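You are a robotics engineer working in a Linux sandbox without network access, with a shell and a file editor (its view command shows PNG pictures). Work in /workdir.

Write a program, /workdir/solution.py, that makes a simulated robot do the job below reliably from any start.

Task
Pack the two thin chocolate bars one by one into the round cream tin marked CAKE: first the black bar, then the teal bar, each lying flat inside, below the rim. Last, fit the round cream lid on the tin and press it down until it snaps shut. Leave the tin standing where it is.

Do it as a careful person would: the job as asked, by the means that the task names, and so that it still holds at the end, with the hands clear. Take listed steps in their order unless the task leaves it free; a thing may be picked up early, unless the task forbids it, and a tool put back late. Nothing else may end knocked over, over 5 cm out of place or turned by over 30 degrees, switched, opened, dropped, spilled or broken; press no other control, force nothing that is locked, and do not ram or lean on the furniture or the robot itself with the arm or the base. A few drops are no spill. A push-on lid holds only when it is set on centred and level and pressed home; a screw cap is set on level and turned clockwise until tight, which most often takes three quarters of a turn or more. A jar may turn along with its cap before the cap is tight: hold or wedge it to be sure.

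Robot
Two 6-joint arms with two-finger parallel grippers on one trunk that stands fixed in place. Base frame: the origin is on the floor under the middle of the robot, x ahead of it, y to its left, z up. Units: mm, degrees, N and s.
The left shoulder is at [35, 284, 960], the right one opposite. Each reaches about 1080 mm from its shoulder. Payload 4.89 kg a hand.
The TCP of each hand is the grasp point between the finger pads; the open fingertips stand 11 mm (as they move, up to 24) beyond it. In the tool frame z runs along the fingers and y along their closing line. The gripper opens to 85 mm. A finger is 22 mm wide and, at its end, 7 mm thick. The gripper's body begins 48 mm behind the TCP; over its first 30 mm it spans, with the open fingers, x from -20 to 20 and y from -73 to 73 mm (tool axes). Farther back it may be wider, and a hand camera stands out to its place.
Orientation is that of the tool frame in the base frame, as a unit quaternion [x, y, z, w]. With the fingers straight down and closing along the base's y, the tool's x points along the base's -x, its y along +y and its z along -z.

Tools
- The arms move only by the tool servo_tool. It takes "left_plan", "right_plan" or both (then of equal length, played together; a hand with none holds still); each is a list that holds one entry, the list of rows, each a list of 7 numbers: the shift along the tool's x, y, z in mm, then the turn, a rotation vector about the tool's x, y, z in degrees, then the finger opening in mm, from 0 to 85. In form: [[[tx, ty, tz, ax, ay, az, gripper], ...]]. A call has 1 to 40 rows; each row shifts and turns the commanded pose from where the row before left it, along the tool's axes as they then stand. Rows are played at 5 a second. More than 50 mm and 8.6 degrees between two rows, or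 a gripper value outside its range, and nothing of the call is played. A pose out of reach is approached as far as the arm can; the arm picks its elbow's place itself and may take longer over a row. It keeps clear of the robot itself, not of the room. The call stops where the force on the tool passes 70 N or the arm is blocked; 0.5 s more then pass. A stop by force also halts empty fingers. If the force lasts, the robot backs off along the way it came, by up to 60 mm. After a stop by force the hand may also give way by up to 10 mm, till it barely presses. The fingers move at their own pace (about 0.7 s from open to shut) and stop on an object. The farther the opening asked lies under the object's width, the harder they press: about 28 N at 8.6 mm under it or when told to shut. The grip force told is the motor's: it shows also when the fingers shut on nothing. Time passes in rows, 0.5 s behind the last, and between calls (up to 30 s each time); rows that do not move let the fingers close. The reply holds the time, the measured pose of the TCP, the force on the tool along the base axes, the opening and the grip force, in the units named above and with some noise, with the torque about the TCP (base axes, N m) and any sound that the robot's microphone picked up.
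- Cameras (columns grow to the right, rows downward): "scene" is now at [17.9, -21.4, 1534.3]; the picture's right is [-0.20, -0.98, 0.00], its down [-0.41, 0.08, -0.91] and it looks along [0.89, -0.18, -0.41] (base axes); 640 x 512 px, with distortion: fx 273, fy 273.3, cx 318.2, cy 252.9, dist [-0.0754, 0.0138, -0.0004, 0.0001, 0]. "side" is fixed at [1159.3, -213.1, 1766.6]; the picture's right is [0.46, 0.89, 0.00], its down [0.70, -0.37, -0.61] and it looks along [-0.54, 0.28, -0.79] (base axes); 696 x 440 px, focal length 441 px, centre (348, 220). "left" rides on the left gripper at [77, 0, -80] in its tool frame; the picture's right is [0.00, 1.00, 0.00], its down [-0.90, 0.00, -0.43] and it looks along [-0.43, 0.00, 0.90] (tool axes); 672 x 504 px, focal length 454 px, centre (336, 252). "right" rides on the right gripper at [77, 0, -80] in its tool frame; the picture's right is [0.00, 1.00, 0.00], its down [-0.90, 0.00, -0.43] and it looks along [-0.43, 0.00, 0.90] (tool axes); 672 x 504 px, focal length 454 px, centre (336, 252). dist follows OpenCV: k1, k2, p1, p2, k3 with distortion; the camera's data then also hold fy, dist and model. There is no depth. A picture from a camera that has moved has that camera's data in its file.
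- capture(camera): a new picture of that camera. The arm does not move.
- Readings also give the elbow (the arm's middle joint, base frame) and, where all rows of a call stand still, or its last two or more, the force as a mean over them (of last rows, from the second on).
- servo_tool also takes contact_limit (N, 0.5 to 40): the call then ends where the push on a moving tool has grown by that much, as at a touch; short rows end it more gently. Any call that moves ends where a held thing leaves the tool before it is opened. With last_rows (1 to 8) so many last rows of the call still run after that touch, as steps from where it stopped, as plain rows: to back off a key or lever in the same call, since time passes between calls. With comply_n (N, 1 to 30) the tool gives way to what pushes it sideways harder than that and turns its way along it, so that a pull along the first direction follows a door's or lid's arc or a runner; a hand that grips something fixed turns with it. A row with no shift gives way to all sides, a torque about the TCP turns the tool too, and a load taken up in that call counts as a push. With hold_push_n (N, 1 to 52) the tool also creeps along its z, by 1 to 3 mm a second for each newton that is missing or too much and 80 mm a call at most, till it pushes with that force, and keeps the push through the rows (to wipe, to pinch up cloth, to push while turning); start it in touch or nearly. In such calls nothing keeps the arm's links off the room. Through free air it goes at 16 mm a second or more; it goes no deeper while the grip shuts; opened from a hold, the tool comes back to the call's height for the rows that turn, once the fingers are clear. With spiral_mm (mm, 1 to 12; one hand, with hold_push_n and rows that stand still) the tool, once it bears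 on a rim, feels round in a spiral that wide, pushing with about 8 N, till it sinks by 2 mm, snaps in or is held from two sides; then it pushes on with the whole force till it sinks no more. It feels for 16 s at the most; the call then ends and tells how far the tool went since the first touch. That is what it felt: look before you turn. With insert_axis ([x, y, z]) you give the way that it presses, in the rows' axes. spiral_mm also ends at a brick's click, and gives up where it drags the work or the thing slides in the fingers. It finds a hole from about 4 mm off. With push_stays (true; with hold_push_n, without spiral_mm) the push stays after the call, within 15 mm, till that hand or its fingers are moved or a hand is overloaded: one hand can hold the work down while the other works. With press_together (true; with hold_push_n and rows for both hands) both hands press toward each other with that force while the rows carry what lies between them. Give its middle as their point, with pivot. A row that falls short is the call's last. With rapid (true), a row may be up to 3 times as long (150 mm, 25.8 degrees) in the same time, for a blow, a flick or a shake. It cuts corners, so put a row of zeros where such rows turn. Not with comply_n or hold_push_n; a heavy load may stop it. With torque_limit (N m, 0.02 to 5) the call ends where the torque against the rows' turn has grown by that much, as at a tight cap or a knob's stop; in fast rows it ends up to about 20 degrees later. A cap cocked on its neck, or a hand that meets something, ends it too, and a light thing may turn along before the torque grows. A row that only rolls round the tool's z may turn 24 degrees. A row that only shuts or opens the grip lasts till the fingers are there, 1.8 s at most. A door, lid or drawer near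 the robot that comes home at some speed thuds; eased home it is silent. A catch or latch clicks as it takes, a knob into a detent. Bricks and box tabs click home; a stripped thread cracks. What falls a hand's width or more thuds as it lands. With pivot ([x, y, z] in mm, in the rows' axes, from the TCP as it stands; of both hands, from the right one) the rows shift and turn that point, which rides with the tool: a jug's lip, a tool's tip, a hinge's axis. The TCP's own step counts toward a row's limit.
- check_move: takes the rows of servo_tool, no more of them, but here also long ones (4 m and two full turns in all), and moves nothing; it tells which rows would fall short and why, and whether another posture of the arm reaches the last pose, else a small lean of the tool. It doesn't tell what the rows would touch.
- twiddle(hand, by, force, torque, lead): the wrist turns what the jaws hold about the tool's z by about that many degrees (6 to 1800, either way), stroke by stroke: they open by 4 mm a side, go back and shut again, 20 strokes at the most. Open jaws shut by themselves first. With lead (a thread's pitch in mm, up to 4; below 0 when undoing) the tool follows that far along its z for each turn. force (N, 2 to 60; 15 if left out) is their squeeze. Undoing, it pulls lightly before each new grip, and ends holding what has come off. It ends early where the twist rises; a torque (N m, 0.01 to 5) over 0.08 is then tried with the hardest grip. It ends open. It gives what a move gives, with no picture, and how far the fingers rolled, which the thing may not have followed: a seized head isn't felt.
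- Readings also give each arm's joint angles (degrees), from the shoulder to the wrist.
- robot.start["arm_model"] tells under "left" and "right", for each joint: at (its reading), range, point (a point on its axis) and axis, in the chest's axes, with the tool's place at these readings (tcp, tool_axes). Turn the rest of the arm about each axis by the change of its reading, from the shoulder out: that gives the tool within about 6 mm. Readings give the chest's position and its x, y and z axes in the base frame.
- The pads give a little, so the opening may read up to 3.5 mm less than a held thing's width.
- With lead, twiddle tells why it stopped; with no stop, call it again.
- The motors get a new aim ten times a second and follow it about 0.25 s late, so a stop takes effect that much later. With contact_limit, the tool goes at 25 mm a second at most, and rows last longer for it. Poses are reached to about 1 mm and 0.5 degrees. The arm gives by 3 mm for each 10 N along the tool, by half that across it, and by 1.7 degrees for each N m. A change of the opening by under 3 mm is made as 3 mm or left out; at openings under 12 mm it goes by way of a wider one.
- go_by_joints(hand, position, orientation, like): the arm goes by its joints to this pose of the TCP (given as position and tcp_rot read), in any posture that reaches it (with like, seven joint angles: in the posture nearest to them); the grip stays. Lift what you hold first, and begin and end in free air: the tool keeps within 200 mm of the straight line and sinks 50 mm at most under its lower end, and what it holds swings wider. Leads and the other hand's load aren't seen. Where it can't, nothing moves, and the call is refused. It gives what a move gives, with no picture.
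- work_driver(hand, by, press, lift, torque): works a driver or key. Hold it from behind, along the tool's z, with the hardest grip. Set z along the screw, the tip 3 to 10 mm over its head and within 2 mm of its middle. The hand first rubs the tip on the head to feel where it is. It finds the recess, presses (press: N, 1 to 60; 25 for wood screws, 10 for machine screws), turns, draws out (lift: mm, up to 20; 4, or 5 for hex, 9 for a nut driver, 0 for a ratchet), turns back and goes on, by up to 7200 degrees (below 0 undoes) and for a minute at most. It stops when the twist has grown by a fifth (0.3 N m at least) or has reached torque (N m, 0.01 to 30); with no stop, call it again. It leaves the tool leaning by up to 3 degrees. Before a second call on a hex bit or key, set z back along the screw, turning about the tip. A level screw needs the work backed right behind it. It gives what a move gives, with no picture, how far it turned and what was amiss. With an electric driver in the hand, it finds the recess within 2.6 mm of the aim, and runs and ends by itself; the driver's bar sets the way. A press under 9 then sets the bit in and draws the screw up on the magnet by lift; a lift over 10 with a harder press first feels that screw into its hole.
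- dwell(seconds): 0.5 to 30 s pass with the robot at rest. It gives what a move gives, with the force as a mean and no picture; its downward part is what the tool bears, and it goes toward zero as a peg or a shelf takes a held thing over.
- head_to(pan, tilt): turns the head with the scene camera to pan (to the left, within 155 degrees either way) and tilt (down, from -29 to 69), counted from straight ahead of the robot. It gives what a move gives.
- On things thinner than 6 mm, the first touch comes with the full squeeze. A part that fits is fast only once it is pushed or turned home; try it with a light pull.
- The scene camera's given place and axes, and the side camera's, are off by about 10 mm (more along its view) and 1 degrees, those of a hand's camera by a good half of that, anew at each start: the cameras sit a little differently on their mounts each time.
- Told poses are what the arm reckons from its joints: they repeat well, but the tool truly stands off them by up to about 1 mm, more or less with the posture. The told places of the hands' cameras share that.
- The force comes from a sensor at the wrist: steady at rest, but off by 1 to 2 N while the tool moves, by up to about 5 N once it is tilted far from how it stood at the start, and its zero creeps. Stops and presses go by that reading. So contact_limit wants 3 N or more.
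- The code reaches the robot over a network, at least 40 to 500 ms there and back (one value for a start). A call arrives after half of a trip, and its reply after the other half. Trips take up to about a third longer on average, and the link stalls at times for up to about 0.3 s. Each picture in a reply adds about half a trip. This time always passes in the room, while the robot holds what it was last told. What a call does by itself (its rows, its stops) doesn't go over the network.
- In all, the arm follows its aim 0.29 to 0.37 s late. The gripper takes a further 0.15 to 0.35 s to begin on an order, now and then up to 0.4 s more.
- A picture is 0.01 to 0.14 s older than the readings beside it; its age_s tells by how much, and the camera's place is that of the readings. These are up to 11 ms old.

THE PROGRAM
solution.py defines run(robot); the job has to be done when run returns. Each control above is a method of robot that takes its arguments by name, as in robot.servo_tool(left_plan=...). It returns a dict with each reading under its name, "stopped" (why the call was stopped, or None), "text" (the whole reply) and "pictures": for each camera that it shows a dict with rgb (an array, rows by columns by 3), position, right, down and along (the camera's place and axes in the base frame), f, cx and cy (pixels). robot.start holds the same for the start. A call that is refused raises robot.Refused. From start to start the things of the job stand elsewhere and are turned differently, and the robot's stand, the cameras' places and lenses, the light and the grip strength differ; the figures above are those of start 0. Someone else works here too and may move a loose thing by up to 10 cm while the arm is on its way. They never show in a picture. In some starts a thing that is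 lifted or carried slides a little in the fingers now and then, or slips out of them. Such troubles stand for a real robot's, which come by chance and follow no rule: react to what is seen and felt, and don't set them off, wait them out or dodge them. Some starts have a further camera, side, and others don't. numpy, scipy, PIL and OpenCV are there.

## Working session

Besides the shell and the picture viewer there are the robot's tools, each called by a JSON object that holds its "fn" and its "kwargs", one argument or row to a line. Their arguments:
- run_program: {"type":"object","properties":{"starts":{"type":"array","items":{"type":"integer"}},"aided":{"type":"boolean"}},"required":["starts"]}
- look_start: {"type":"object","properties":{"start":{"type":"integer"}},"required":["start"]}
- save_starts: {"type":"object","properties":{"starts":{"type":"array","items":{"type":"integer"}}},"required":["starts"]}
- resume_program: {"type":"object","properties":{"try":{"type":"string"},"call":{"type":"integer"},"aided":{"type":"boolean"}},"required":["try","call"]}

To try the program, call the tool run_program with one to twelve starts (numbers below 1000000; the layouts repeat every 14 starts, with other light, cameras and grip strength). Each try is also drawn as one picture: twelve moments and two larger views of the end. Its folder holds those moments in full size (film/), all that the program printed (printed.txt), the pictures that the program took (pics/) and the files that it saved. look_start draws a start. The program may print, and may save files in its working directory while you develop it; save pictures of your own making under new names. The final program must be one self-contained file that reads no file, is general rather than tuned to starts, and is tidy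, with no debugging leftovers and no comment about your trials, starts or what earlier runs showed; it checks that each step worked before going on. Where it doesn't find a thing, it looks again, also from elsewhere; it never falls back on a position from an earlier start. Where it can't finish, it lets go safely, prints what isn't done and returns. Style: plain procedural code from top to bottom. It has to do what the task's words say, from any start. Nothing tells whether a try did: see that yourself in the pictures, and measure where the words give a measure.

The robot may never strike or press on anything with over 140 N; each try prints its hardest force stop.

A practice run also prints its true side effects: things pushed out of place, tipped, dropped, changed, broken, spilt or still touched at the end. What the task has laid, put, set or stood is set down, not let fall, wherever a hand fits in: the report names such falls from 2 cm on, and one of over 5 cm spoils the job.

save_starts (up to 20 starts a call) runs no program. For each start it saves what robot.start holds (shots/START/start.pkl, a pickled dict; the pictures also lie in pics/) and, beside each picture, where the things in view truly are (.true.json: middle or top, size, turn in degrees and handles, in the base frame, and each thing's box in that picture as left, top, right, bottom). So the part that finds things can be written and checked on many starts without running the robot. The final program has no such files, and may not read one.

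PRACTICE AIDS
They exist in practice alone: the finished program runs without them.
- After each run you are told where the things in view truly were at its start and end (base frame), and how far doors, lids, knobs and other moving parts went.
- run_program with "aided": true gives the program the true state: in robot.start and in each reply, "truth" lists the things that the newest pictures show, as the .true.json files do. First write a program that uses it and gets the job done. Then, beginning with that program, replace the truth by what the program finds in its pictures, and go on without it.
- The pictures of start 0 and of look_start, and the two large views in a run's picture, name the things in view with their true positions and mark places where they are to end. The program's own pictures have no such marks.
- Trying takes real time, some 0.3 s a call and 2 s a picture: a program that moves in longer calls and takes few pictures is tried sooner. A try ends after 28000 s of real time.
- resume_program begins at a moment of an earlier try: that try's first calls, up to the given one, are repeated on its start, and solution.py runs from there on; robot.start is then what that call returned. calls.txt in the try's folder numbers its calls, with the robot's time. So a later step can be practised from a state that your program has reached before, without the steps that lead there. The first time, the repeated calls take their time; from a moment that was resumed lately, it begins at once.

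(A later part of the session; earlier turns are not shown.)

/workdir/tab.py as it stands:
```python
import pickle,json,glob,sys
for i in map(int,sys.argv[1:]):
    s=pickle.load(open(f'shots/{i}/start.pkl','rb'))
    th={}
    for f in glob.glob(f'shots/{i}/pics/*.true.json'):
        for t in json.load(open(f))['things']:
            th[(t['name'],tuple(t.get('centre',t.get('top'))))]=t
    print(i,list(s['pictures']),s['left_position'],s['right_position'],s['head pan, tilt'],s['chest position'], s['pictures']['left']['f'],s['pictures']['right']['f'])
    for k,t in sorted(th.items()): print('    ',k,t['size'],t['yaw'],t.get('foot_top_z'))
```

View /tmp/m_side_0.png

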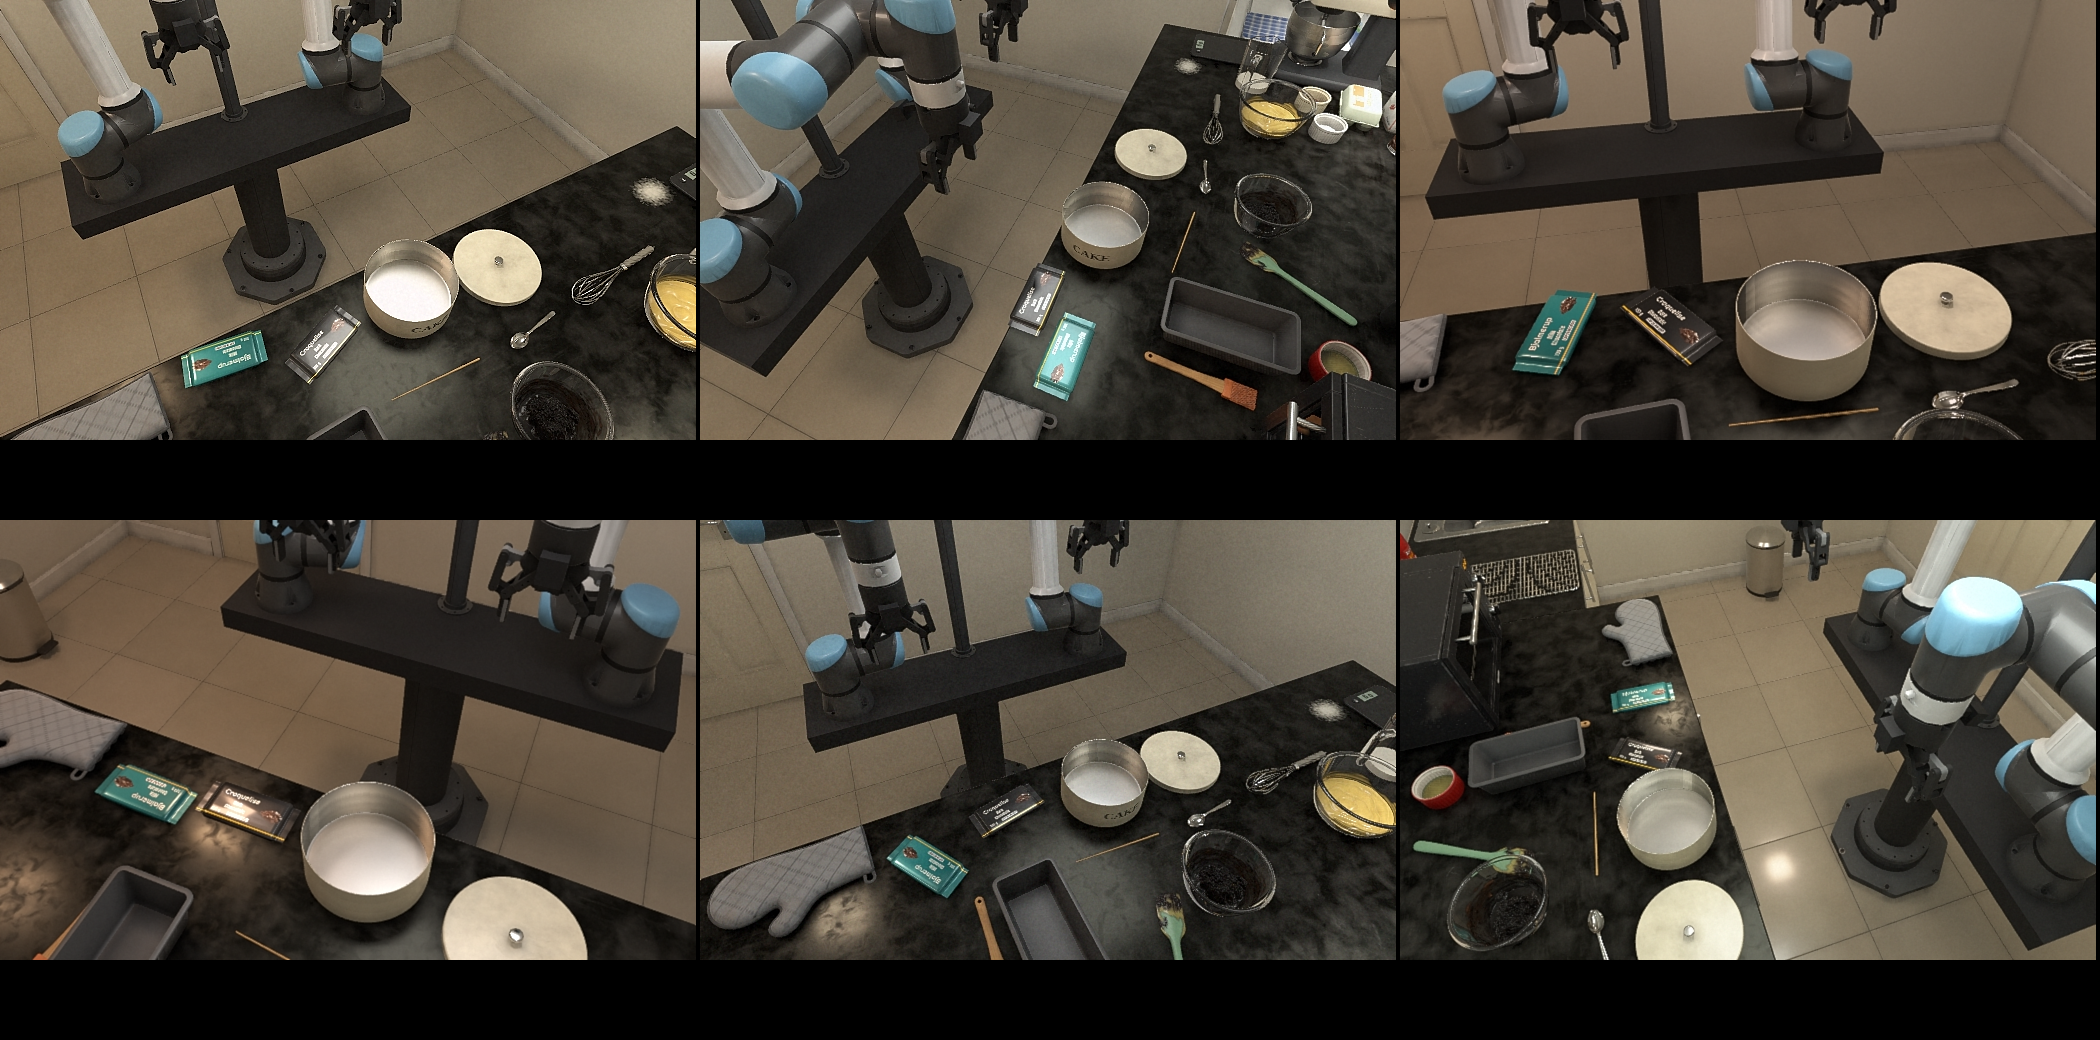

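View /tmp/m_scene_0.png

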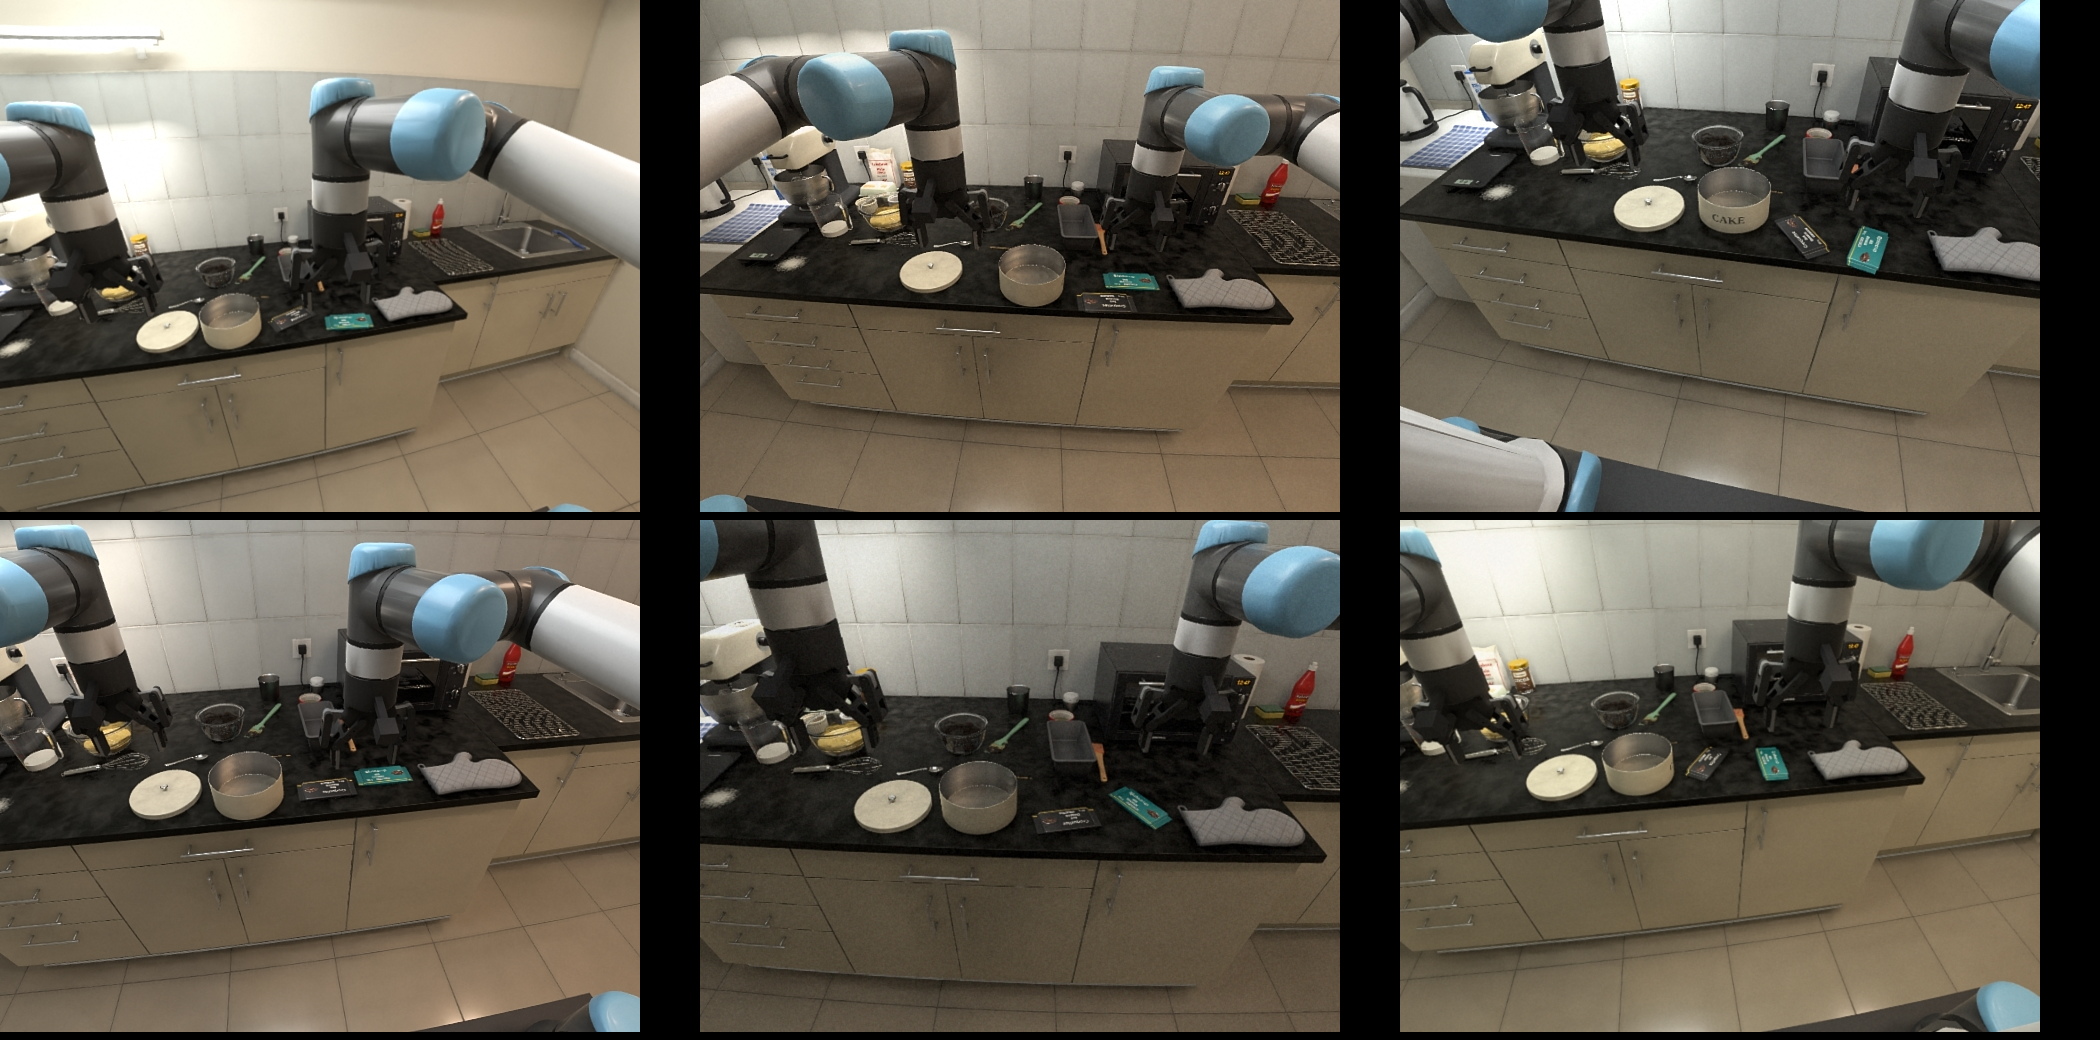

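View /tmp/m_side_6.png

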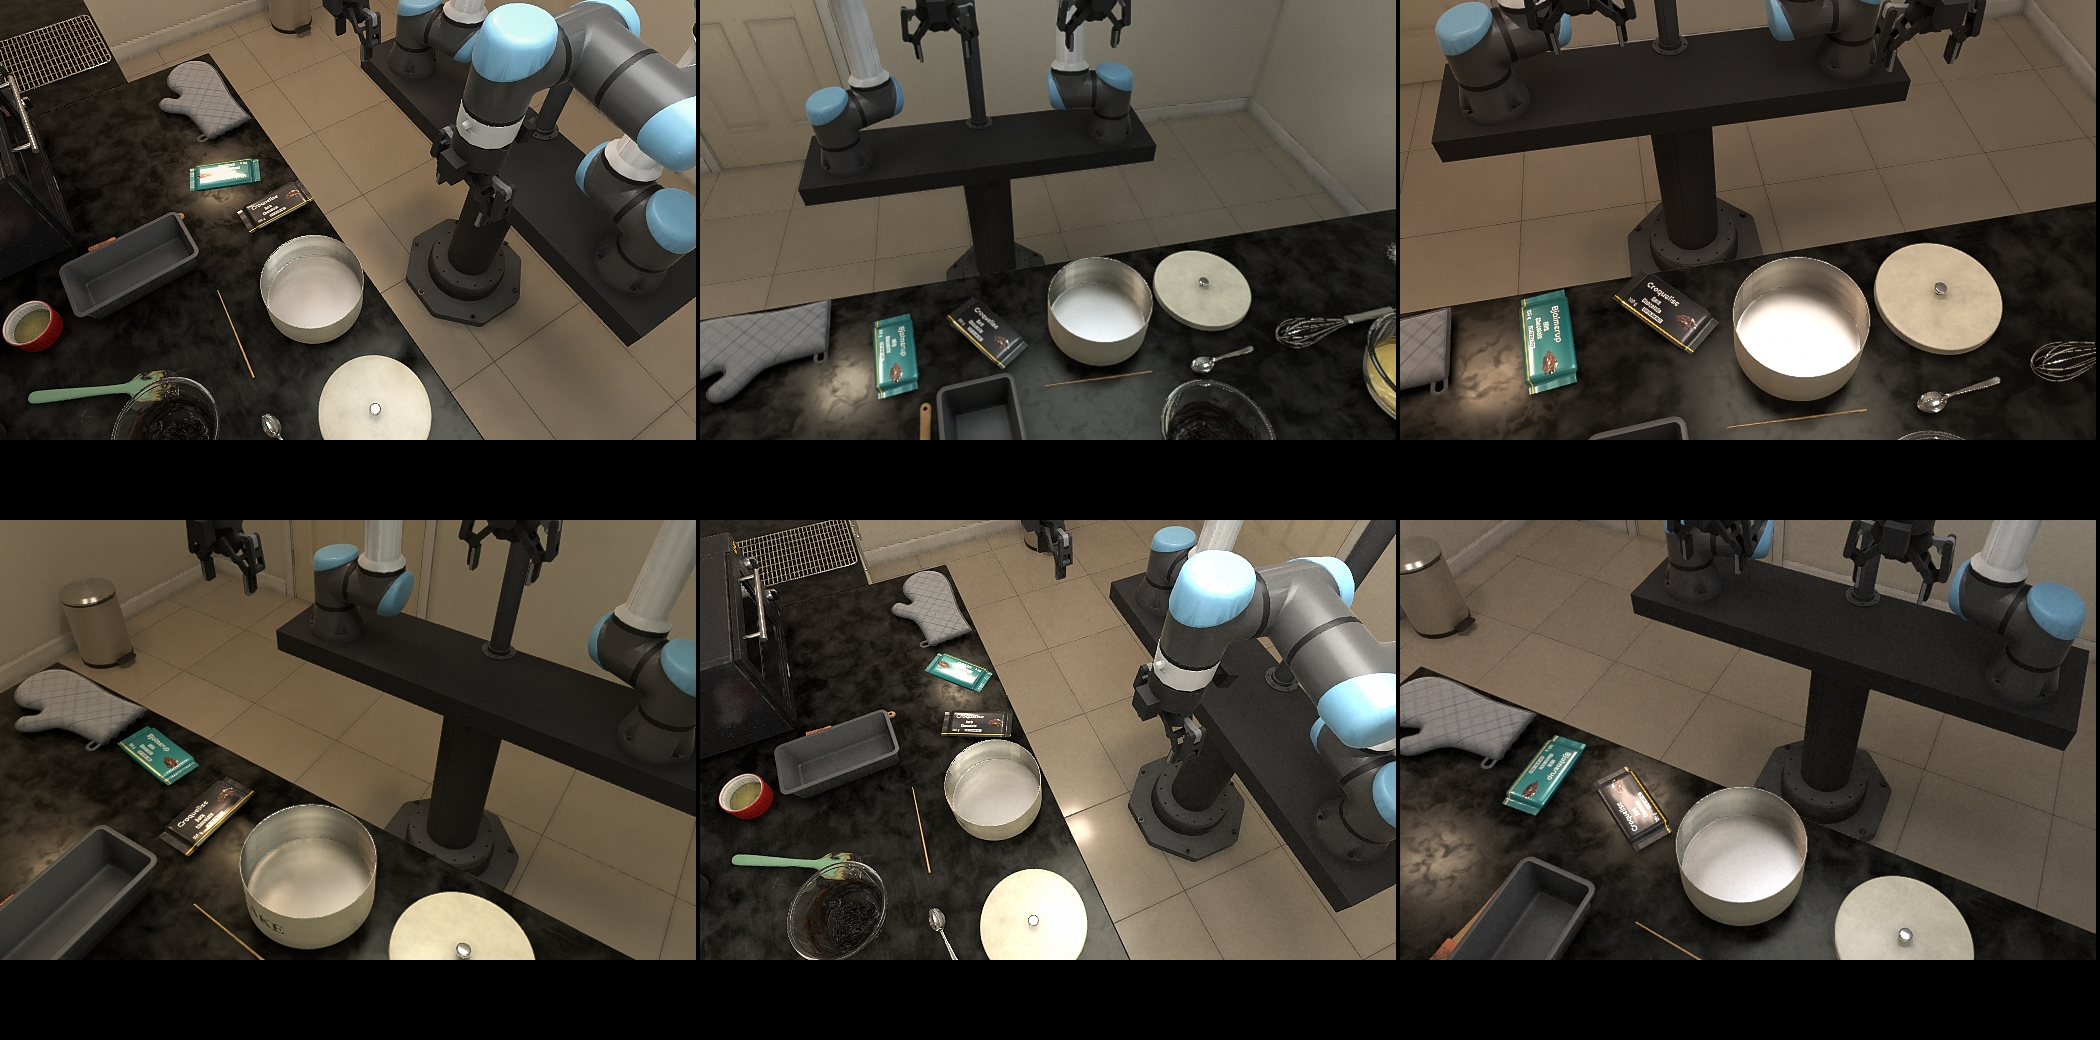

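{"fn": "save_starts", "kwargs": {
  "starts": [14,15,16,17,19,23,1001,1002,1003,1004,50005,50006,50007,50008,777777,777778]
}}

```text
shots/14: start.pkl, pics/000_scene.true.json, pics/000_right.true.json, pics/000_left.true.json, pics/000_side.true.json
shots/15: start.pkl, pics/000_scene.true.json, pics/000_right.true.json, pics/000_left.true.json, pics/000_side.true.json
shots/16: start.pkl, pics/000_scene.true.json, pics/000_right.true.json, pics/000_left.true.json, pics/000_side.true.json
shots/17: start.pkl, pics/000_scene.true.json, pics/000_right.true.json, pics/000_left.true.json, pics/000_side.true.json
shots/19: start.pkl, pics/000_scene.true.json, pics/000_right.true.json, pics/000_left.true.json, pics/000_side.true.json
shots/23: start.pkl, pics/000_scene.true.json, pics/000_right.true.json, pics/000_left.true.json, pics/000_side.true.json
shots/1001: start.pkl, pics/000_scene.true.json, pics/000_right.true.json, pics/000_left.true.json, pics/000_side.true.json
shots/1002: start.pkl, pics/000_scene.true.json, pics/000_right.true.json, pics/000_left.true.json, pics/000_side.true.json
shots/1003: start.pkl, pics/000_scene.true.json, pics/000_right.true.json, pics/000_left.true.json, pics/000_side.true.json
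shots/1004: start.pkl, pics/000_scene.true.json, pics/000_right.true.json, pics/000_left.true.json, pics/000_side.true.json
shots/50005: start.pkl, pics/000_scene.true.json, pics/000_right.true.json, pics/000_left.true.json, pics/000_side.true.json
shots/50006: start.pkl, pics/000_scene.true.json, pics/000_right.true.json, pics/000_left.true.json, pics/000_side.true.json
shots/50007: start.pkl, pics/000_scene.true.json, pics/000_right.true.json, pics/000_left.true.json, pics/000_side.true.json
shots/50008: start.pkl, pics/000_scene.true.json, pics/000_right.true.json, pics/000_left.true.json, pics/000_side.true.json
shots/777777: start.pkl, pics/000_scene.true.json, pics/000_right.true.json, pics/000_left.true.json, pics/000_side.true.json
shots/777778: start.pkl, pics/000_scene.true.json, pics/000_right.true.json, pics/000_left.true.json, pics/000_side.true.json
```

```bash
cd /workdir; python3 tab.py 14 15 16 17 19 23 1001 1002 1003 1004 50005 50006 50007 50008 777777 777778 | grep -v "cake box"; grep -l '"lid"' shots/*/pics/*.true.json; cat shots/3/pics/000_side.true.json
```

```text
14 ['scene', 'right', 'left', 'side'] [552.5, 218.0, 1191.1] [515.8, -219.8, 1183.4] [2.1, 30.0] [0.0, 0.1, 960.1] 454.2 454.2
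     ('biscuit tin', (809.0, 116.0, 922.0)) [196.0, 196.0, 85.0] 86.0 [880.0, 965.0]
     ('chocolate bar', (754.0, -289.0, 887.0)) [165.0, 76.0, 13.0] -98.0 [880.0, 893.0]
     ('chocolate bar', (820.0, -95.0, 887.0)) [165.0, 76.0, 13.0] 113.0 [880.0, 893.0]
     ('lid', (840.0, 340.0, 897.0)) [202.0, 202.0, 34.0] -90.0 [880.0, 914.0]
15 ['scene', 'right', 'left', 'side'] [515.0, 221.5, 1180.0] [430.9, -197.3, 1258.3] [-2.1, 35.2] [-0.1, 0.1, 960.0] 454.2 454.2
     ('biscuit tin', (753.0, 11.0, 922.0)) [196.0, 196.0, 85.0] 0.0 [880.0, 965.0]
     ('chocolate bar', (680.0, -207.0, 887.0)) [165.0, 76.0, 13.0] 91.0 [880.0, 893.0]
     ('chocolate bar', (780.0, -300.0, 887.0)) [165.0, 76.0, 13.0] -90.0 [880.0, 893.0]
     ('lid', (790.0, 340.0, 897.0)) [202.0, 202.0, 34.0] -90.0 [880.0, 914.0]
16 ['scene', 'right', 'left', 'side'] [468.0, 308.2, 1183.8] [381.2, -69.4, 1249.2] [11.4, 49.0] [0.1, 0.1, 960.0] 454.2 454.2
     ('biscuit tin', (820.0, 150.0, 922.0)) [196.0, 196.0, 85.0] -90.0 [880.0, 965.0]
     ('chocolate bar', (721.0, -208.0, 887.0)) [165.0, 76.0, 13.0] 162.0 [880.0, 893.0]
     ('chocolate bar', (742.0, -40.0, 887.0)) [165.0, 76.0, 13.0] 34.0 [880.0, 893.0]
     ('lid', (790.0, 390.0, 897.0)) [202.0, 202.0, 34.0] -90.0 [880.0, 914.0]
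17 ['scene', 'right', 'left', 'side'] [481.7, 287.5, 1203.7] [513.5, -224.8, 1219.9] [6.5, 44.2] [0.0, -0.0, 960.1] 454.2 454.2
     ('biscuit tin', (753.0, 100.0, 922.0)) [196.0, 196.0, 85.0] 17.0 [880.0, 965.0]
     ('chocolate bar', (742.0, -121.0, 887.0)) [165.0, 76.0, 13.0] 91.0 [880.0, 893.0]
     ('chocolate bar', (780.0, -300.0, 887.0)) [165.0, 76.0, 13.0] -90.0 [880.0, 893.0]
     ('lid', (790.0, 340.0, 897.0)) [202.0, 202.0, 34.0] -90.0 [880.0, 914.0]
19 ['scene', 'right', 'left', 'side'] [479.1, 290.8, 1206.0] [458.6, -123.4, 1193.8] [-10.2, 33.4] [0.1, -0.1, 960.0] 454.2 454.2
     ('biscuit tin', (829.0, 109.0, 922.0)) [196.0, 196.0, 85.0] 1.0 [880.0, 965.0]
     ('chocolate bar', (827.0, -290.0, 887.0)) [165.0, 76.0, 13.0] 178.0 [880.0, 893.0]
     ('chocolate bar', (853.0, -94.0, 887.0)) [165.0, 76.0, 13.0] 146.0 [880.0, 893.0]
23 ['scene', 'right', 'left', 'side'] [505.3, 243.0, 1200.8] [548.1, -298.6, 1205.5] [1.4, 45.4] [0.0, -0.0, 960.0] 454.2 454.2
     ('biscuit tin', (814.0, 49.0, 922.0)) [196.0, 196.0, 85.0] 80.0 [880.0, 965.0]
     ('chocolate bar', (741.0, -367.0, 887.0)) [165.0, 76.0, 13.0] 82.0 [880.0, 893.0]
     ('chocolate bar', (794.0, -182.0, 887.0)) [165.0, 76.0, 13.0] 180.0 [880.0, 893.0]
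     ('lid', (790.0, 290.0, 897.0)) [202.0, 202.0, 34.0] -90.0 [880.0, 914.0]
1001 ['scene', 'right', 'left', 'side'] [524.0, 291.2, 1183.9] [374.9, -101.2, 1276.5] [14.3, 41.2] [0.1, 0.2, 960.3] 454.2 454.2
     ('biscuit tin', (820.0, 150.0, 922.0)) [196.0, 196.0, 85.0] -90.0 [880.0, 965.0]
     ('chocolate bar', (800.0, -71.0, 887.0)) [165.0, 76.0, 13.0] 35.0 [880.0, 893.0]
     ('chocolate bar', (813.0, -246.0, 887.0)) [165.0, 76.0, 13.0] 5.0 [880.0, 893.0]
     ('lid', (790.0, 390.0, 897.0)) [202.0, 202.0, 34.0] -90.0 [880.0, 914.0]
1002 ['scene', 'right', 'left', 'side'] [443.2, 168.2, 1242.6] [521.3, -206.5, 1203.0] [-4.0, 46.4] [-0.1, -0.1, 960.2] 454.2 454.2
     ('biscuit tin', (820.0, 100.0, 922.0)) [196.0, 196.0, 85.0] -90.0 [880.0, 965.0]
     ('chocolate bar', (730.0, -95.0, 887.0)) [165.0, 76.0, 13.0] 42.0 [880.0, 893.0]
     ('chocolate bar', (746.0, -278.0, 887.0)) [165.0, 76.0, 13.0] 6.0 [880.0, 893.0]
1003 ['scene', 'right', 'left', 'side'] [516.8, 217.3, 1207.2] [442.7, -172.1, 1220.5] [1.9, 46.9] [-0.1, -0.0, 960.0] 454.2 454.2
     ('biscuit tin', (814.0, 49.0, 922.0)) [196.0, 196.0, 85.0] 80.0 [880.0, 965.0]
     ('chocolate bar', (741.0, -367.0, 887.0)) [165.0, 76.0, 13.0] 82.0 [880.0, 893.0]
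     ('chocolate bar', (794.0, -182.0, 887.0)) [165.0, 76.0, 13.0] 180.0 [880.0, 893.0]
     ('lid', (790.0, 290.0, 897.0)) [202.0, 202.0, 34.0] -90.0 [880.0, 914.0]
1004 ['scene', 'right', 'left', 'side'] [365.5, 131.1, 1262.5] [507.8, -237.6, 1219.8] [0.5, 34.5] [0.0, -0.0, 960.1] 454.2 454.2
     ('biscuit tin', (768.0, 67.0, 922.0)) [196.0, 196.0, 85.0] 100.0 [880.0, 965.0]
     ('chocolate bar', (742.0, -307.0, 887.0)) [165.0, 76.0, 13.0] -48.0 [880.0, 893.0]
     ('chocolate bar', (748.0, -131.0, 887.0)) [165.0, 76.0, 13.0] 155.0 [880.0, 893.0]
50005 ['scene', 'right', 'left', 'side'] [495.3, 263.9, 1212.9] [527.4, -189.9, 1184.1] [8.1, 42.4] [0.0, 0.0, 960.0] 454.2 454.2
     ('biscuit tin', (781.0, 74.0, 922.0)) [196.0, 196.0, 85.0] 10.0 [880.0, 965.0]
     ('chocolate bar', (761.0, -147.0, 887.0)) [165.0, 76.0, 13.0] -120.0 [880.0, 893.0]
     ('chocolate bar', (768.0, -326.0, 887.0)) [165.0, 76.0, 13.0] 4.0 [880.0, 893.0]
     ('lid', (790.0, 340.0, 897.0)) [202.0, 202.0, 34.0] -90.0 [880.0, 914.0]
50006 ['scene', 'right', 'left', 'side'] [559.8, 323.1, 1190.5] [379.6, -83.3, 1252.0] [-5.4, 40.6] [0.1, -0.1, 960.0] 454.2 454.2
     ('biscuit tin', (775.0, 145.0, 922.0)) [196.0, 196.0, 85.0] 92.0 [880.0, 965.0]
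     ('chocolate bar', (830.0, -70.0, 887.0)) [165.0, 76.0, 13.0] -90.0 [880.0, 893.0]
     ('chocolate bar', (850.0, -260.0, 887.0)) [165.0, 76.0, 13.0] -70.0 [880.0, 893.0]
     ('lid', (840.0, 390.0, 897.0)) [202.0, 202.0, 34.0] -90.0 [880.0, 914.0]
50007 ['scene', 'right', 'left', 'side'] [514.3, 223.0, 1183.9] [453.9, -138.5, 1230.4] [4.1, 36.9] [0.2, -0.3, 960.0] 454.2 454.2
     ('biscuit tin', (796.0, 122.0, 922.0)) [196.0, 196.0, 85.0] -86.0 [880.0, 965.0]
     ('chocolate bar', (756.0, -89.0, 887.0)) [165.0, 76.0, 13.0] -32.0 [880.0, 893.0]
     ('chocolate bar', (780.0, -300.0, 887.0)) [165.0, 76.0, 13.0] -90.0 [880.0, 893.0]
     ('lid', (790.0, 340.0, 897.0)) [202.0, 202.0, 34.0] -90.0 [880.0, 914.0]
50008 ['scene', 'right', 'left', 'side'] [489.0, 274.3, 1237.2] [444.4, -165.4, 1245.6] [1.5, 32.6] [-0.1, -0.2, 960.0] 454.2 454.2
     ('biscuit tin', (809.0, 116.0, 922.0)) [196.0, 196.0, 85.0] 86.0 [880.0, 965.0]
     ('chocolate bar', (754.0, -289.0, 887.0)) [165.0, 76.0, 13.0] -98.0 [880.0, 893.0]
     ('chocolate bar', (820.0, -95.0, 887.0)) [165.0, 76.0, 13.0] 113.0 [880.0, 893.0]
777777 ['scene', 'right', 'left', 'side'] [487.8, 275.1, 1221.9] [378.7, -84.5, 1259.1] [-3.9, 41.7] [-0.1, -0.1, 960.1] 454.2 454.2
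     ('biscuit tin', (820.0, 150.0, 922.0)) [196.0, 196.0, 85.0] -90.0 [880.0, 965.0]
     ('chocolate bar', (800.0, -71.0, 887.0)) [165.0, 76.0, 13.0] 35.0 [880.0, 893.0]
     ('chocolate bar', (813.0, -246.0, 887.0)) [165.0, 76.0, 13.0] 5.0 [880.0, 893.0]
777778 ['scene', 'right', 'left', 'side'] [494.5, 264.0, 1179.0] [450.8, -148.0, 1208.2] [-5.6, 41.6] [-0.1, -0.0, 959.9] 454.2 454.2
     ('biscuit tin', (820.0, 100.0, 922.0)) [196.0, 196.0, 85.0] -90.0 [880.0, 965.0]
     ('chocolate bar', (730.0, -95.0, 887.0)) [165.0, 76.0, 13.0] 42.0 [880.0, 893.0]
     ('chocolate bar', (746.0, -278.0, 887.0)) [165.0, 76.0, 13.0] 6.0 [880.0, 893.0]
     ('lid', (790.0, 340.0, 897.0)) [202.0, 202.0, 34.0] -90.0 [880.0, 914.0]
shots/10/pics/000_left.true.json
shots/10/pics/000_right.true.json
shots/10/pics/000_scene.true.json
shots/10/pics/000_side.true.json
shots/1001/pics/000_left.true.json
shots/1001/pics/000_right.true.json
shots/1001/pics/000_scene.true.json
shots/1001/pics/000_side.true.json
shots/1003/pics/000_left.true.json
shots/1003/pics/000_right.true.json
shots/1003/pics/000_scene.true.json
shots/1003/pics/000_side.true.json
shots/13/pics/000_left.true.json
shots/13/pics/000_right.true.json
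shots/13/pics/000_scene.true.json
shots/13/pics/000_side.true.json
shots/14/pics/000_left.true.json
shots/14/pics/000_right.true.json
shots/14/pics/000_scene.true.json
shots/14/pics/000_side.true.json
shots/15/pics/000_left.true.json
shots/15/pics/000_right.true.json
shots/15/pics/000_scene.true.json
shots/15/pics/000_side.true.json
shots/16/pics/000_left.true.json
shots/16/pics/000_right.true.json
shots/16/pics/000_scene.true.json
shots/16/pics/000_side.true.json
shots/17/pics/000_left.true.json
shots/17/pics/000_right.true.json
shots/17/pics/000_scene.true.json
shots/17/pics/000_side.true.json
shots/23/pics/000_left.true.json
shots/23/pics/000_right.true.json
shots/23/pics/000_scene.true.json
shots/23/pics/000_side.true.json
shots/3/pics/000_left.true.json
shots/3/pics/000_right.true.json
shots/3/pics/000_scene.true.json
shots/3/pics/000_side.true.json
shots/50005/pics/000_left.true.json
shots/50005/pics/000_right.true.json
shots/50005/pics/000_scene.true.json
shots/50005/pics/000_side.true.json
shots/50006/pics/000_left.true.json
shots/50006/pics/000_right.true.json
shots/50006/pics/000_scene.true.json
shots/50006/pics/000_side.true.json
shots/50007/pics/000_left.true.json
shots/50007/pics/000_right.true.json
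shots/50007/pics/000_scene.true.json
shots/50007/pics/000_side.true.json
shots/6/pics/000_left.true.json
shots/6/pics/000_right.true.json
shots/6/pics/000_scene.true.json
shots/6/pics/000_side.true.json
shots/777778/pics/000_left.true.json
shots/777778/pics/000_right.true.json
shots/777778/pics/000_scene.true.json
shots/777778/pics/000_side.true.json
shots/8/pics/000_left.true.json
shots/8/pics/000_right.true.json
shots/8/pics/000_scene.true.json
shots/8/pics/000_side.true.json
{"time_s": 0.0, "things": [{"name": "chocolate bar", "centre": [742.0, -121.0, 887.0], "size": [165.0, 76.0, 13.0], "yaw": 91.0, "tilt": 0, "foot_top_z": [880.0, 893.0], "box": [195, 261, 301, 323]}, {"name": "cake box", "top": [753.0, 100.0, 884.0], "size": [143.0, 143.0], "yaw": 17.0}, {"name": "chocolate bar", "centre": [780.0, -300.0, 887.0], "size": [165.0, 76.0, 13.0], "yaw": -90.0, "tilt": 0, "foot_top_z": [880.0, 893.0], "box": [95, 244, 197, 304]}, {"name": "biscuit tin", "centre": [753.0, 100.0, 922.0], "size": [196.0, 196.0, 85.0], "yaw": 17.0, "tilt": 0, "foot_top_z": [880.0, 965.0], "box": [301, 262, 435, 402]}, {"name": "lid", "centre": [790.0, 340.0, 897.0], "size": [202.0, 202.0, 34.0], "yaw": -90.0, "tilt": 0, "foot_top_z": [880.0, 914.0], "handles": [[790.0, 340.0, 909.0]], "box": [441, 357, 587, 440]}]}
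```

```bash
mkdir -p /workdir/dev; cd /workdir; cat > dev/lib0.py <<'E'
import numpy as np, cv2, pickle
from scipy.spatial.transform import Rotation as Rot

UP=np.array([0,0,1.])
def unit(az):
    a=np.radians(az); return np.array([np.cos(a),np.sin(a),0.])
def frame(az,tilt):
    e=unit(az); t=np.radians(tilt)
    x=np.cos(t)*e+np.sin(t)*UP; z=np.sin(t)*e-np.cos(t)*UP
    return np.column_stack([x,np.cross(z,x),z])
def joints(hand,p,R):
    m=np.array([1,1. if hand=='right' else -1.,1])
    p=np.asarray(p)*m; x=R[:,0]*m; z=R[:,2]*m
    w=p-242*z-[60,-420,960]
    j1=np.arctan2(w[1],w[0])-np.arcsin(min(1,134/np.hypot(w[0],w[1])))
    n=np.array([-np.sin(j1),np.cos(j1),0])
    a=np.cross(z,n); a/=np.linalg.norm(a)
    D=np.linalg.norm(w-100*a-134*n)
    j7=np.degrees(np.arctan2(np.cross(-a,x)@z,-a@x))
    return np.degrees(j1),D,j7
S={}
def note(r):
    S['r']=r; return r
def pose(hand):
    r=S['r']; return np.array(r[hand+'_position'],float),Rot.from_quat(r[hand+'_tcp_rot']).as_matrix()
def path(hand,p0,R0,p1,R1,step=45,turn=8):
    az=lambda R: np.degrees(np.arctan2(-R[0,1],R[1,1]))+180
    a0,a1=az(R0),az(R1)
    j0,j1=joints(hand,p0,R0),joints(hand,p1,R1)
    want=((j1[0]-j0[0])-(j1[2]-j0[2]))*(1 if hand=='right' else -1)
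    da=a1-a0+360*round((want-(a1-a0))/360)
    Z=lambda a: Rot.from_rotvec(UP*np.radians(a))
    rest=(Rot.from_matrix(R0).inv()*Z(-da)*Rot.from_matrix(R1)).as_rotvec()
    n=int(max(1,np.ceil(np.linalg.norm(p1-p0)/step),np.ceil(np.hypot(da,np.degrees(np.linalg.norm(rest)))/turn)))
    return [(p0+(p1-p0)*k/n,(Z(da*k/n)*Rot.from_matrix(R0)*Rot.from_rotvec(rest*k/n)).as_matrix()) for k in range(1,n+1)]
def move(robot,hand,p,R=None,grip=None,step=45,turn=8,**kw):
    p0,R0=pose(hand); R=R0 if R is None else R
    if grip is not None: S[hand]=grip
    rows=[]
    for q,Q in path(hand,p0,R0,np.asarray(p,float),R,step,turn):
        rows.append([*map(float,R0.T@(q-p0)),*map(float,np.degrees(Rot.from_matrix(R0.T@Q).as_rotvec())),float(S[hand])]); p0,R0=q,Q
    for i in range(0,len(rows),40):
        r=note(robot.servo_tool(**{hand+'_plan':[rows[i:i+40]]},**kw))
        if r['stopped']: break
    q,Q=pose(hand)
    print('move',hand,np.round(p,1),'err',np.round(q-p,2),np.round(np.degrees(Rot.from_matrix(R.T@Q).as_rotvec()),2),'stop',r['stopped'],'F',r[hand+'_ft_force'],'gap',r[hand+'_finger_gap'],r[hand+'_finger_force'],'j',r[hand+'_joint angles'],np.round(joints(hand,q,Q),1),'t',r['time_s'],list(r.get('pictures',{})))
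    return r
def grip(robot,hand,g,n=1):
    S[hand]=g
    r=note(robot.servo_tool(**{hand+'_plan':[[[0,0,0,0,0,0,g]]*n]}))
    print('grip',g,r[hand+'_finger_gap'],r[hand+'_finger_force'],r[hand+'_ft_force'],r['stopped'],r['time_s'])
    return r
def snap(robot,cam,name):
    r=robot.capture(camera=cam)
    S['n']=S.get('n',0)+1
    d=dict(r); 
    if cam+'_position' not in d: d={**S['r'],**d}
    pickle.dump(d,open('snap_%02d_%s_%s.pkl'%(S['n'],cam,name),'wb'))
    return r
E
cat > dev/exp1.py <<'E'
def run(robot):
    note(robot.start); S['left']=S['right']=85
    T=robot.start['truth']; print(T)
    T=T['things'] if isinstance(T,dict) else T
    bars=sorted([t for t in T if t['name']=='chocolate bar'],key=lambda t:-t['centre'][1])
    tin=[t for t in T if t['name']=='biscuit tin'][0]
    lid=[t for t in T if t['name']=='lid'][0]
    move(robot,'left',[450,400,1220],frame(180,0))
    for p,az,t in [([620,-180,1170],180,10),([720,-250,1130],270,15),([780,-150,1130],310,25),([720,-120,1130],100,15),([780,-130,1130],50,25)]:
        r=move(robot,'right',p,frame(az,t)); 
        r=snap(robot,'right','cal')
    print(r['text']); print(r.keys())
    c=np.array(tin['centre'])
    for k,b in enumerate(bars):
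        p=np.array(b['centre']); az=b['yaw']%180
        if az<20: az+=180
        R=frame(az,22)
        move(robot,'right',[p[0],p[1],1020],R); snap(robot,'right','above')
        move(robot,'right',[p[0],p[1],935],R); snap(robot,'right','hover')
        r=move(robot,'right',[p[0],p[1],885],R,contact_limit=5); print(r['text'])
        q,_=pose('right')
        move(robot,'right',q+[0,0,4],R)
        snap(robot,'right','low')
        grip(robot,'right',60,3); snap(robot,'right','gripped'); snap(robot,'side','gripped')
        move(robot,'right',[p[0],p[1],1010],R,step=25); snap(robot,'right','lifted')
        R=frame(50,22)
        move(robot,'right',[c[0],c[1],1010],R); snap(robot,'right','overtin')
        move(robot,'right',[c[0],c[1],935],R,contact_limit=6,step=20); snap(robot,'right','intin')
        r=move(robot,'right',[c[0],c[1],885],R,contact_limit=4,step=5); print(r['text']); snap(robot,'side','down')
        grip(robot,'right',85,3); r=snap(robot,'right','released'); print(r.get('truth'))
        move(robot,'right',[c[0],c[1],1020],R,step=25); snap(robot,'right','after')
    move(robot,'right',[500,-250,1200],frame(180,0))
    l=np.array(lid['centre'])
    for p,az,t in [([620,220,1170],180,10),([720,250,1130],90,15),([780,220,1130],50,25),([720,200,1130],260,15),([780,200,1130],310,25)]:
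        r=move(robot,'left',p,frame(az,t)); snap(robot,'left','cal')
    R=frame(180,0)
    move(robot,'left',[c[0],c[1],1050],R); snap(robot,'left','tin')
    move(robot,'left',[l[0],l[1],1050],R,grip=40); snap(robot,'left','lid')
    move(robot,'left',[l[0],l[1],950],R); snap(robot,'left','lidhover')
    r=move(robot,'left',[l[0],l[1],900],R,contact_limit=4,step=5); print(r['text'])
    q,_=pose('left'); move(robot,'left',q+[0,0,6],R)
    snap(robot,'left','lidlow')
    grip(robot,'left',0,3); snap(robot,'left','lidgrip')
    move(robot,'left',[l[0],l[1],1030],R,step=25); snap(robot,'left','lidlift'); snap(robot,'scene','lidlift')
    move(robot,'left',[c[0],c[1],1030],R,step=25); snap(robot,'left','lidover')
    r=move(robot,'left',[c[0],c[1],970],R,contact_limit=4,step=4); print(r['text']); snap(robot,'side','lidtouch')
    for F in (10,20,30,45):
        r=note(robot.servo_tool(left_plan=[[[0,0,0,0,0,0,0]]*8],hold_push_n=F)); print(F,r['text'])
    r=snap(robot,'side','pressed'); print(r.get('truth'))
    grip(robot,'left',40,3)
    move(robot,'left',[c[0],c[1],1080],R); snap(robot,'left','end')
E
cat dev/lib0.py dev/exp1.py > solution.py
```

```text
(no output)
```

{"fn": "run_program", "kwargs": {
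  "starts": [8],
  "aided": true
}}

```text
start 8: the program ran to its end; ended at 125 s after 93 calls; force stops 0; side effects: none; picture: runs/003_start8/film.png
truly, at the start (base frame, mm): chocolate bar middle [730.0, -95.0, 887.0], turned 42.0 degrees; cake box top [820.0, 100.0, 884.0], turned -90.0 degrees; chocolate bar middle [746.0, -278.0, 887.0], turned 6.0 degrees; biscuit tin middle [820.0, 100.0, 922.0], turned -90.0 degrees; lid middle [790.0, 340.0, 897.0], turned -90.0 degrees
truly, at the end (base frame, mm): chocolate bar middle [730.0, -95.0, 887.0], turned 42.0 degrees; biscuit tin middle [820.0, 99.0, 922.0], turned -90.0 degrees; lid middle [821.0, 99.0, 967.0], turned -90.0 degrees; bamboo skewer middle [940.0, 70.0, 882.0], turned -94.0 degrees; teaspoon middle [950.0, 310.0, 887.0], turned -82.0 degrees; baking cupboard drawer middle [886.0, 200.0, 758.0], slid to 0.0 (shut 0.0, open 475.0); small glass bowl middle [1100.0, 200.0, 925.0], turned -90.0 degrees; loaf tin middle [1055.0, -145.0, 915.0], turned 2.0 degrees; silicone spatula middle [1189.0, 48.0, 886.0], turned 154.0 degrees; pastry brush middle [1030.0, -245.0, 886.0], turned -2.0 degrees
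truly, parts that move: baking cupboard drawer slides from 0 (shut) to 475 (open) mm: 0 at the start, 0 to 0 on the way, 0 at the end; oven door turns from 0 (shut) to 88 (open) degrees: -0 at the start, -0 to -0 on the way, -0 at the end; crockery cupboard door turns from 0 (shut) to 108 (open) degrees: 0 at the start, 0 to 0 on the way, 0 at the end
ht_ft_force: [0.0, 0.2, -0.2]
right_mean force: [-0.19, 0.25, -0.24]
right_moment: [-0.02, 0.0, 0.01]
right_finger_gap: 84.8
right_finger_force: 0.2
right_joint angles: [4.3, -4.9, 0.0, 86.8, 81.9, 89.7, 4.1]
right_elbow: [22.9, -415.8, 1383.0]
left joints allow a turn about the tool's z of: [180.0, -160.0]
chest position: [-1.3, -0.2, 959.9]
chest axes: [[1.0, 0.0, 0.0013], [0.0, 1.0, 0.0001], [-0.0013, -0.0001, 1.0]]
head pan, tilt: [3.0, 43.9]
[{'name': 'chocolate bar', 'centre': [730.0, -95.0, 887.0], 'size': [165.0, 76.0, 13.0], 'yaw': 42.0, 'tilt': 0, 'foot_top_z': [880.0, 893.0]}, {'name': 'cake box', 'top': [820.0, 99.0, 884.0], 'size': [143.0, 143.0], 'yaw': -90.0}, {'name': 'chocolate bar', 'centre': [821.0, 98.0, 890.0], 'size': [165.0, 76.0, 13.0], 'yaw': -130.0, 'tilt': 0, 'foot_top_z': [884.0, 897.0]}, {'name': 'biscuit tin', 'centre': [820.0, 99.0, 922.0], 'size': [196.0, 196.0, 85.0], 'yaw': -90.0, 'tilt': 0, 'foot_top_z': [880.0, 965.0]}, {'name': 'lid', 'centre': [820.0, 99.0, 968.0], 'size': [202.0, 202.0, 34.0], 'yaw': -90.0, 'tilt': 0, 'foot_top_z': [951.0, 985.0], 'handles': [[820.0, 99.0, 980.0]]}, {'name': 'bamboo skewer', 'centre': [940.0, 70.0, 882.0], 'size': [200.0, 4.0, 3.0], 'yaw': -94.0, 'tilt': 0, 'foot_top_z': [880.0, 883.0]}, {'name': 'teaspoon', 'centre': [950.0, 310.0, 887.0], 'size': [140.0, 29.0, 14.0], 'yaw': -82.0, 'tilt': 0, 'foot_top_z': [880.0, 894.0], 'handles': [[947.0, 329.0, 887.0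]]}, {'name': 'baking cupboard drawer', 'centre': [886.0, 200.0, 758.0], 'handles': [[642.0, 200.0, 777.0]], 'moves': 'slides', 'axis': [-1.0, 0.0, 0.0], 'now': 0.0, 'shut_open': [0.0, 475.0]}, {'name': 'small glass bowl', 'centre': [1100.0, 200.0, 925.0], 'size': [171.0, 171.0, 90.0], 'yaw': -90.0, 'tilt': 0, 'foot_top_z': [880.0, 970.0]}, {'name': 'loaf tin', 'centre': [1055.0, -145.0, 915.0], 'size': [250.0, 130.0, 70.0], 'yaw': 2.0, 'tilt': 0, 'foot_top_z': [880.0, 950.0]}, {'name': 'silicone spatula', 'centre': [1189.0, 48.0, 886.0], 'size': [269.0, 52.0, 12.0], 'yaw': 154.0, 'tilt': 5, 'foot_top_z': [876.0, 895.0]}, {'name': 'pastry brush', 'centre': [1030.0, -245.0, 886.0], 'size': [206.0, 36.0, 11.0], 'yaw': -2.0, 'tilt': 0, 'foot_top_z': [880.0, 891.0], 'handles': [[991.0, -244.0, 885.0]]}]
grip 40 40.8 0.1 [0.1, -0.6, -0.2] None 123.7
move left [ 820.  100. 1080.] err [  0.2  -0.2 -25.3] [-0.11  0.34 -0.  ] stop None F [-0.3, -0.7, -0.7] gap 40.8 0.0 j [13.5, 50.9, 0.0, 29.0, 79.4, 90.0, 13.5] [ 13.5 791.   13.5] t 124.9 []
```

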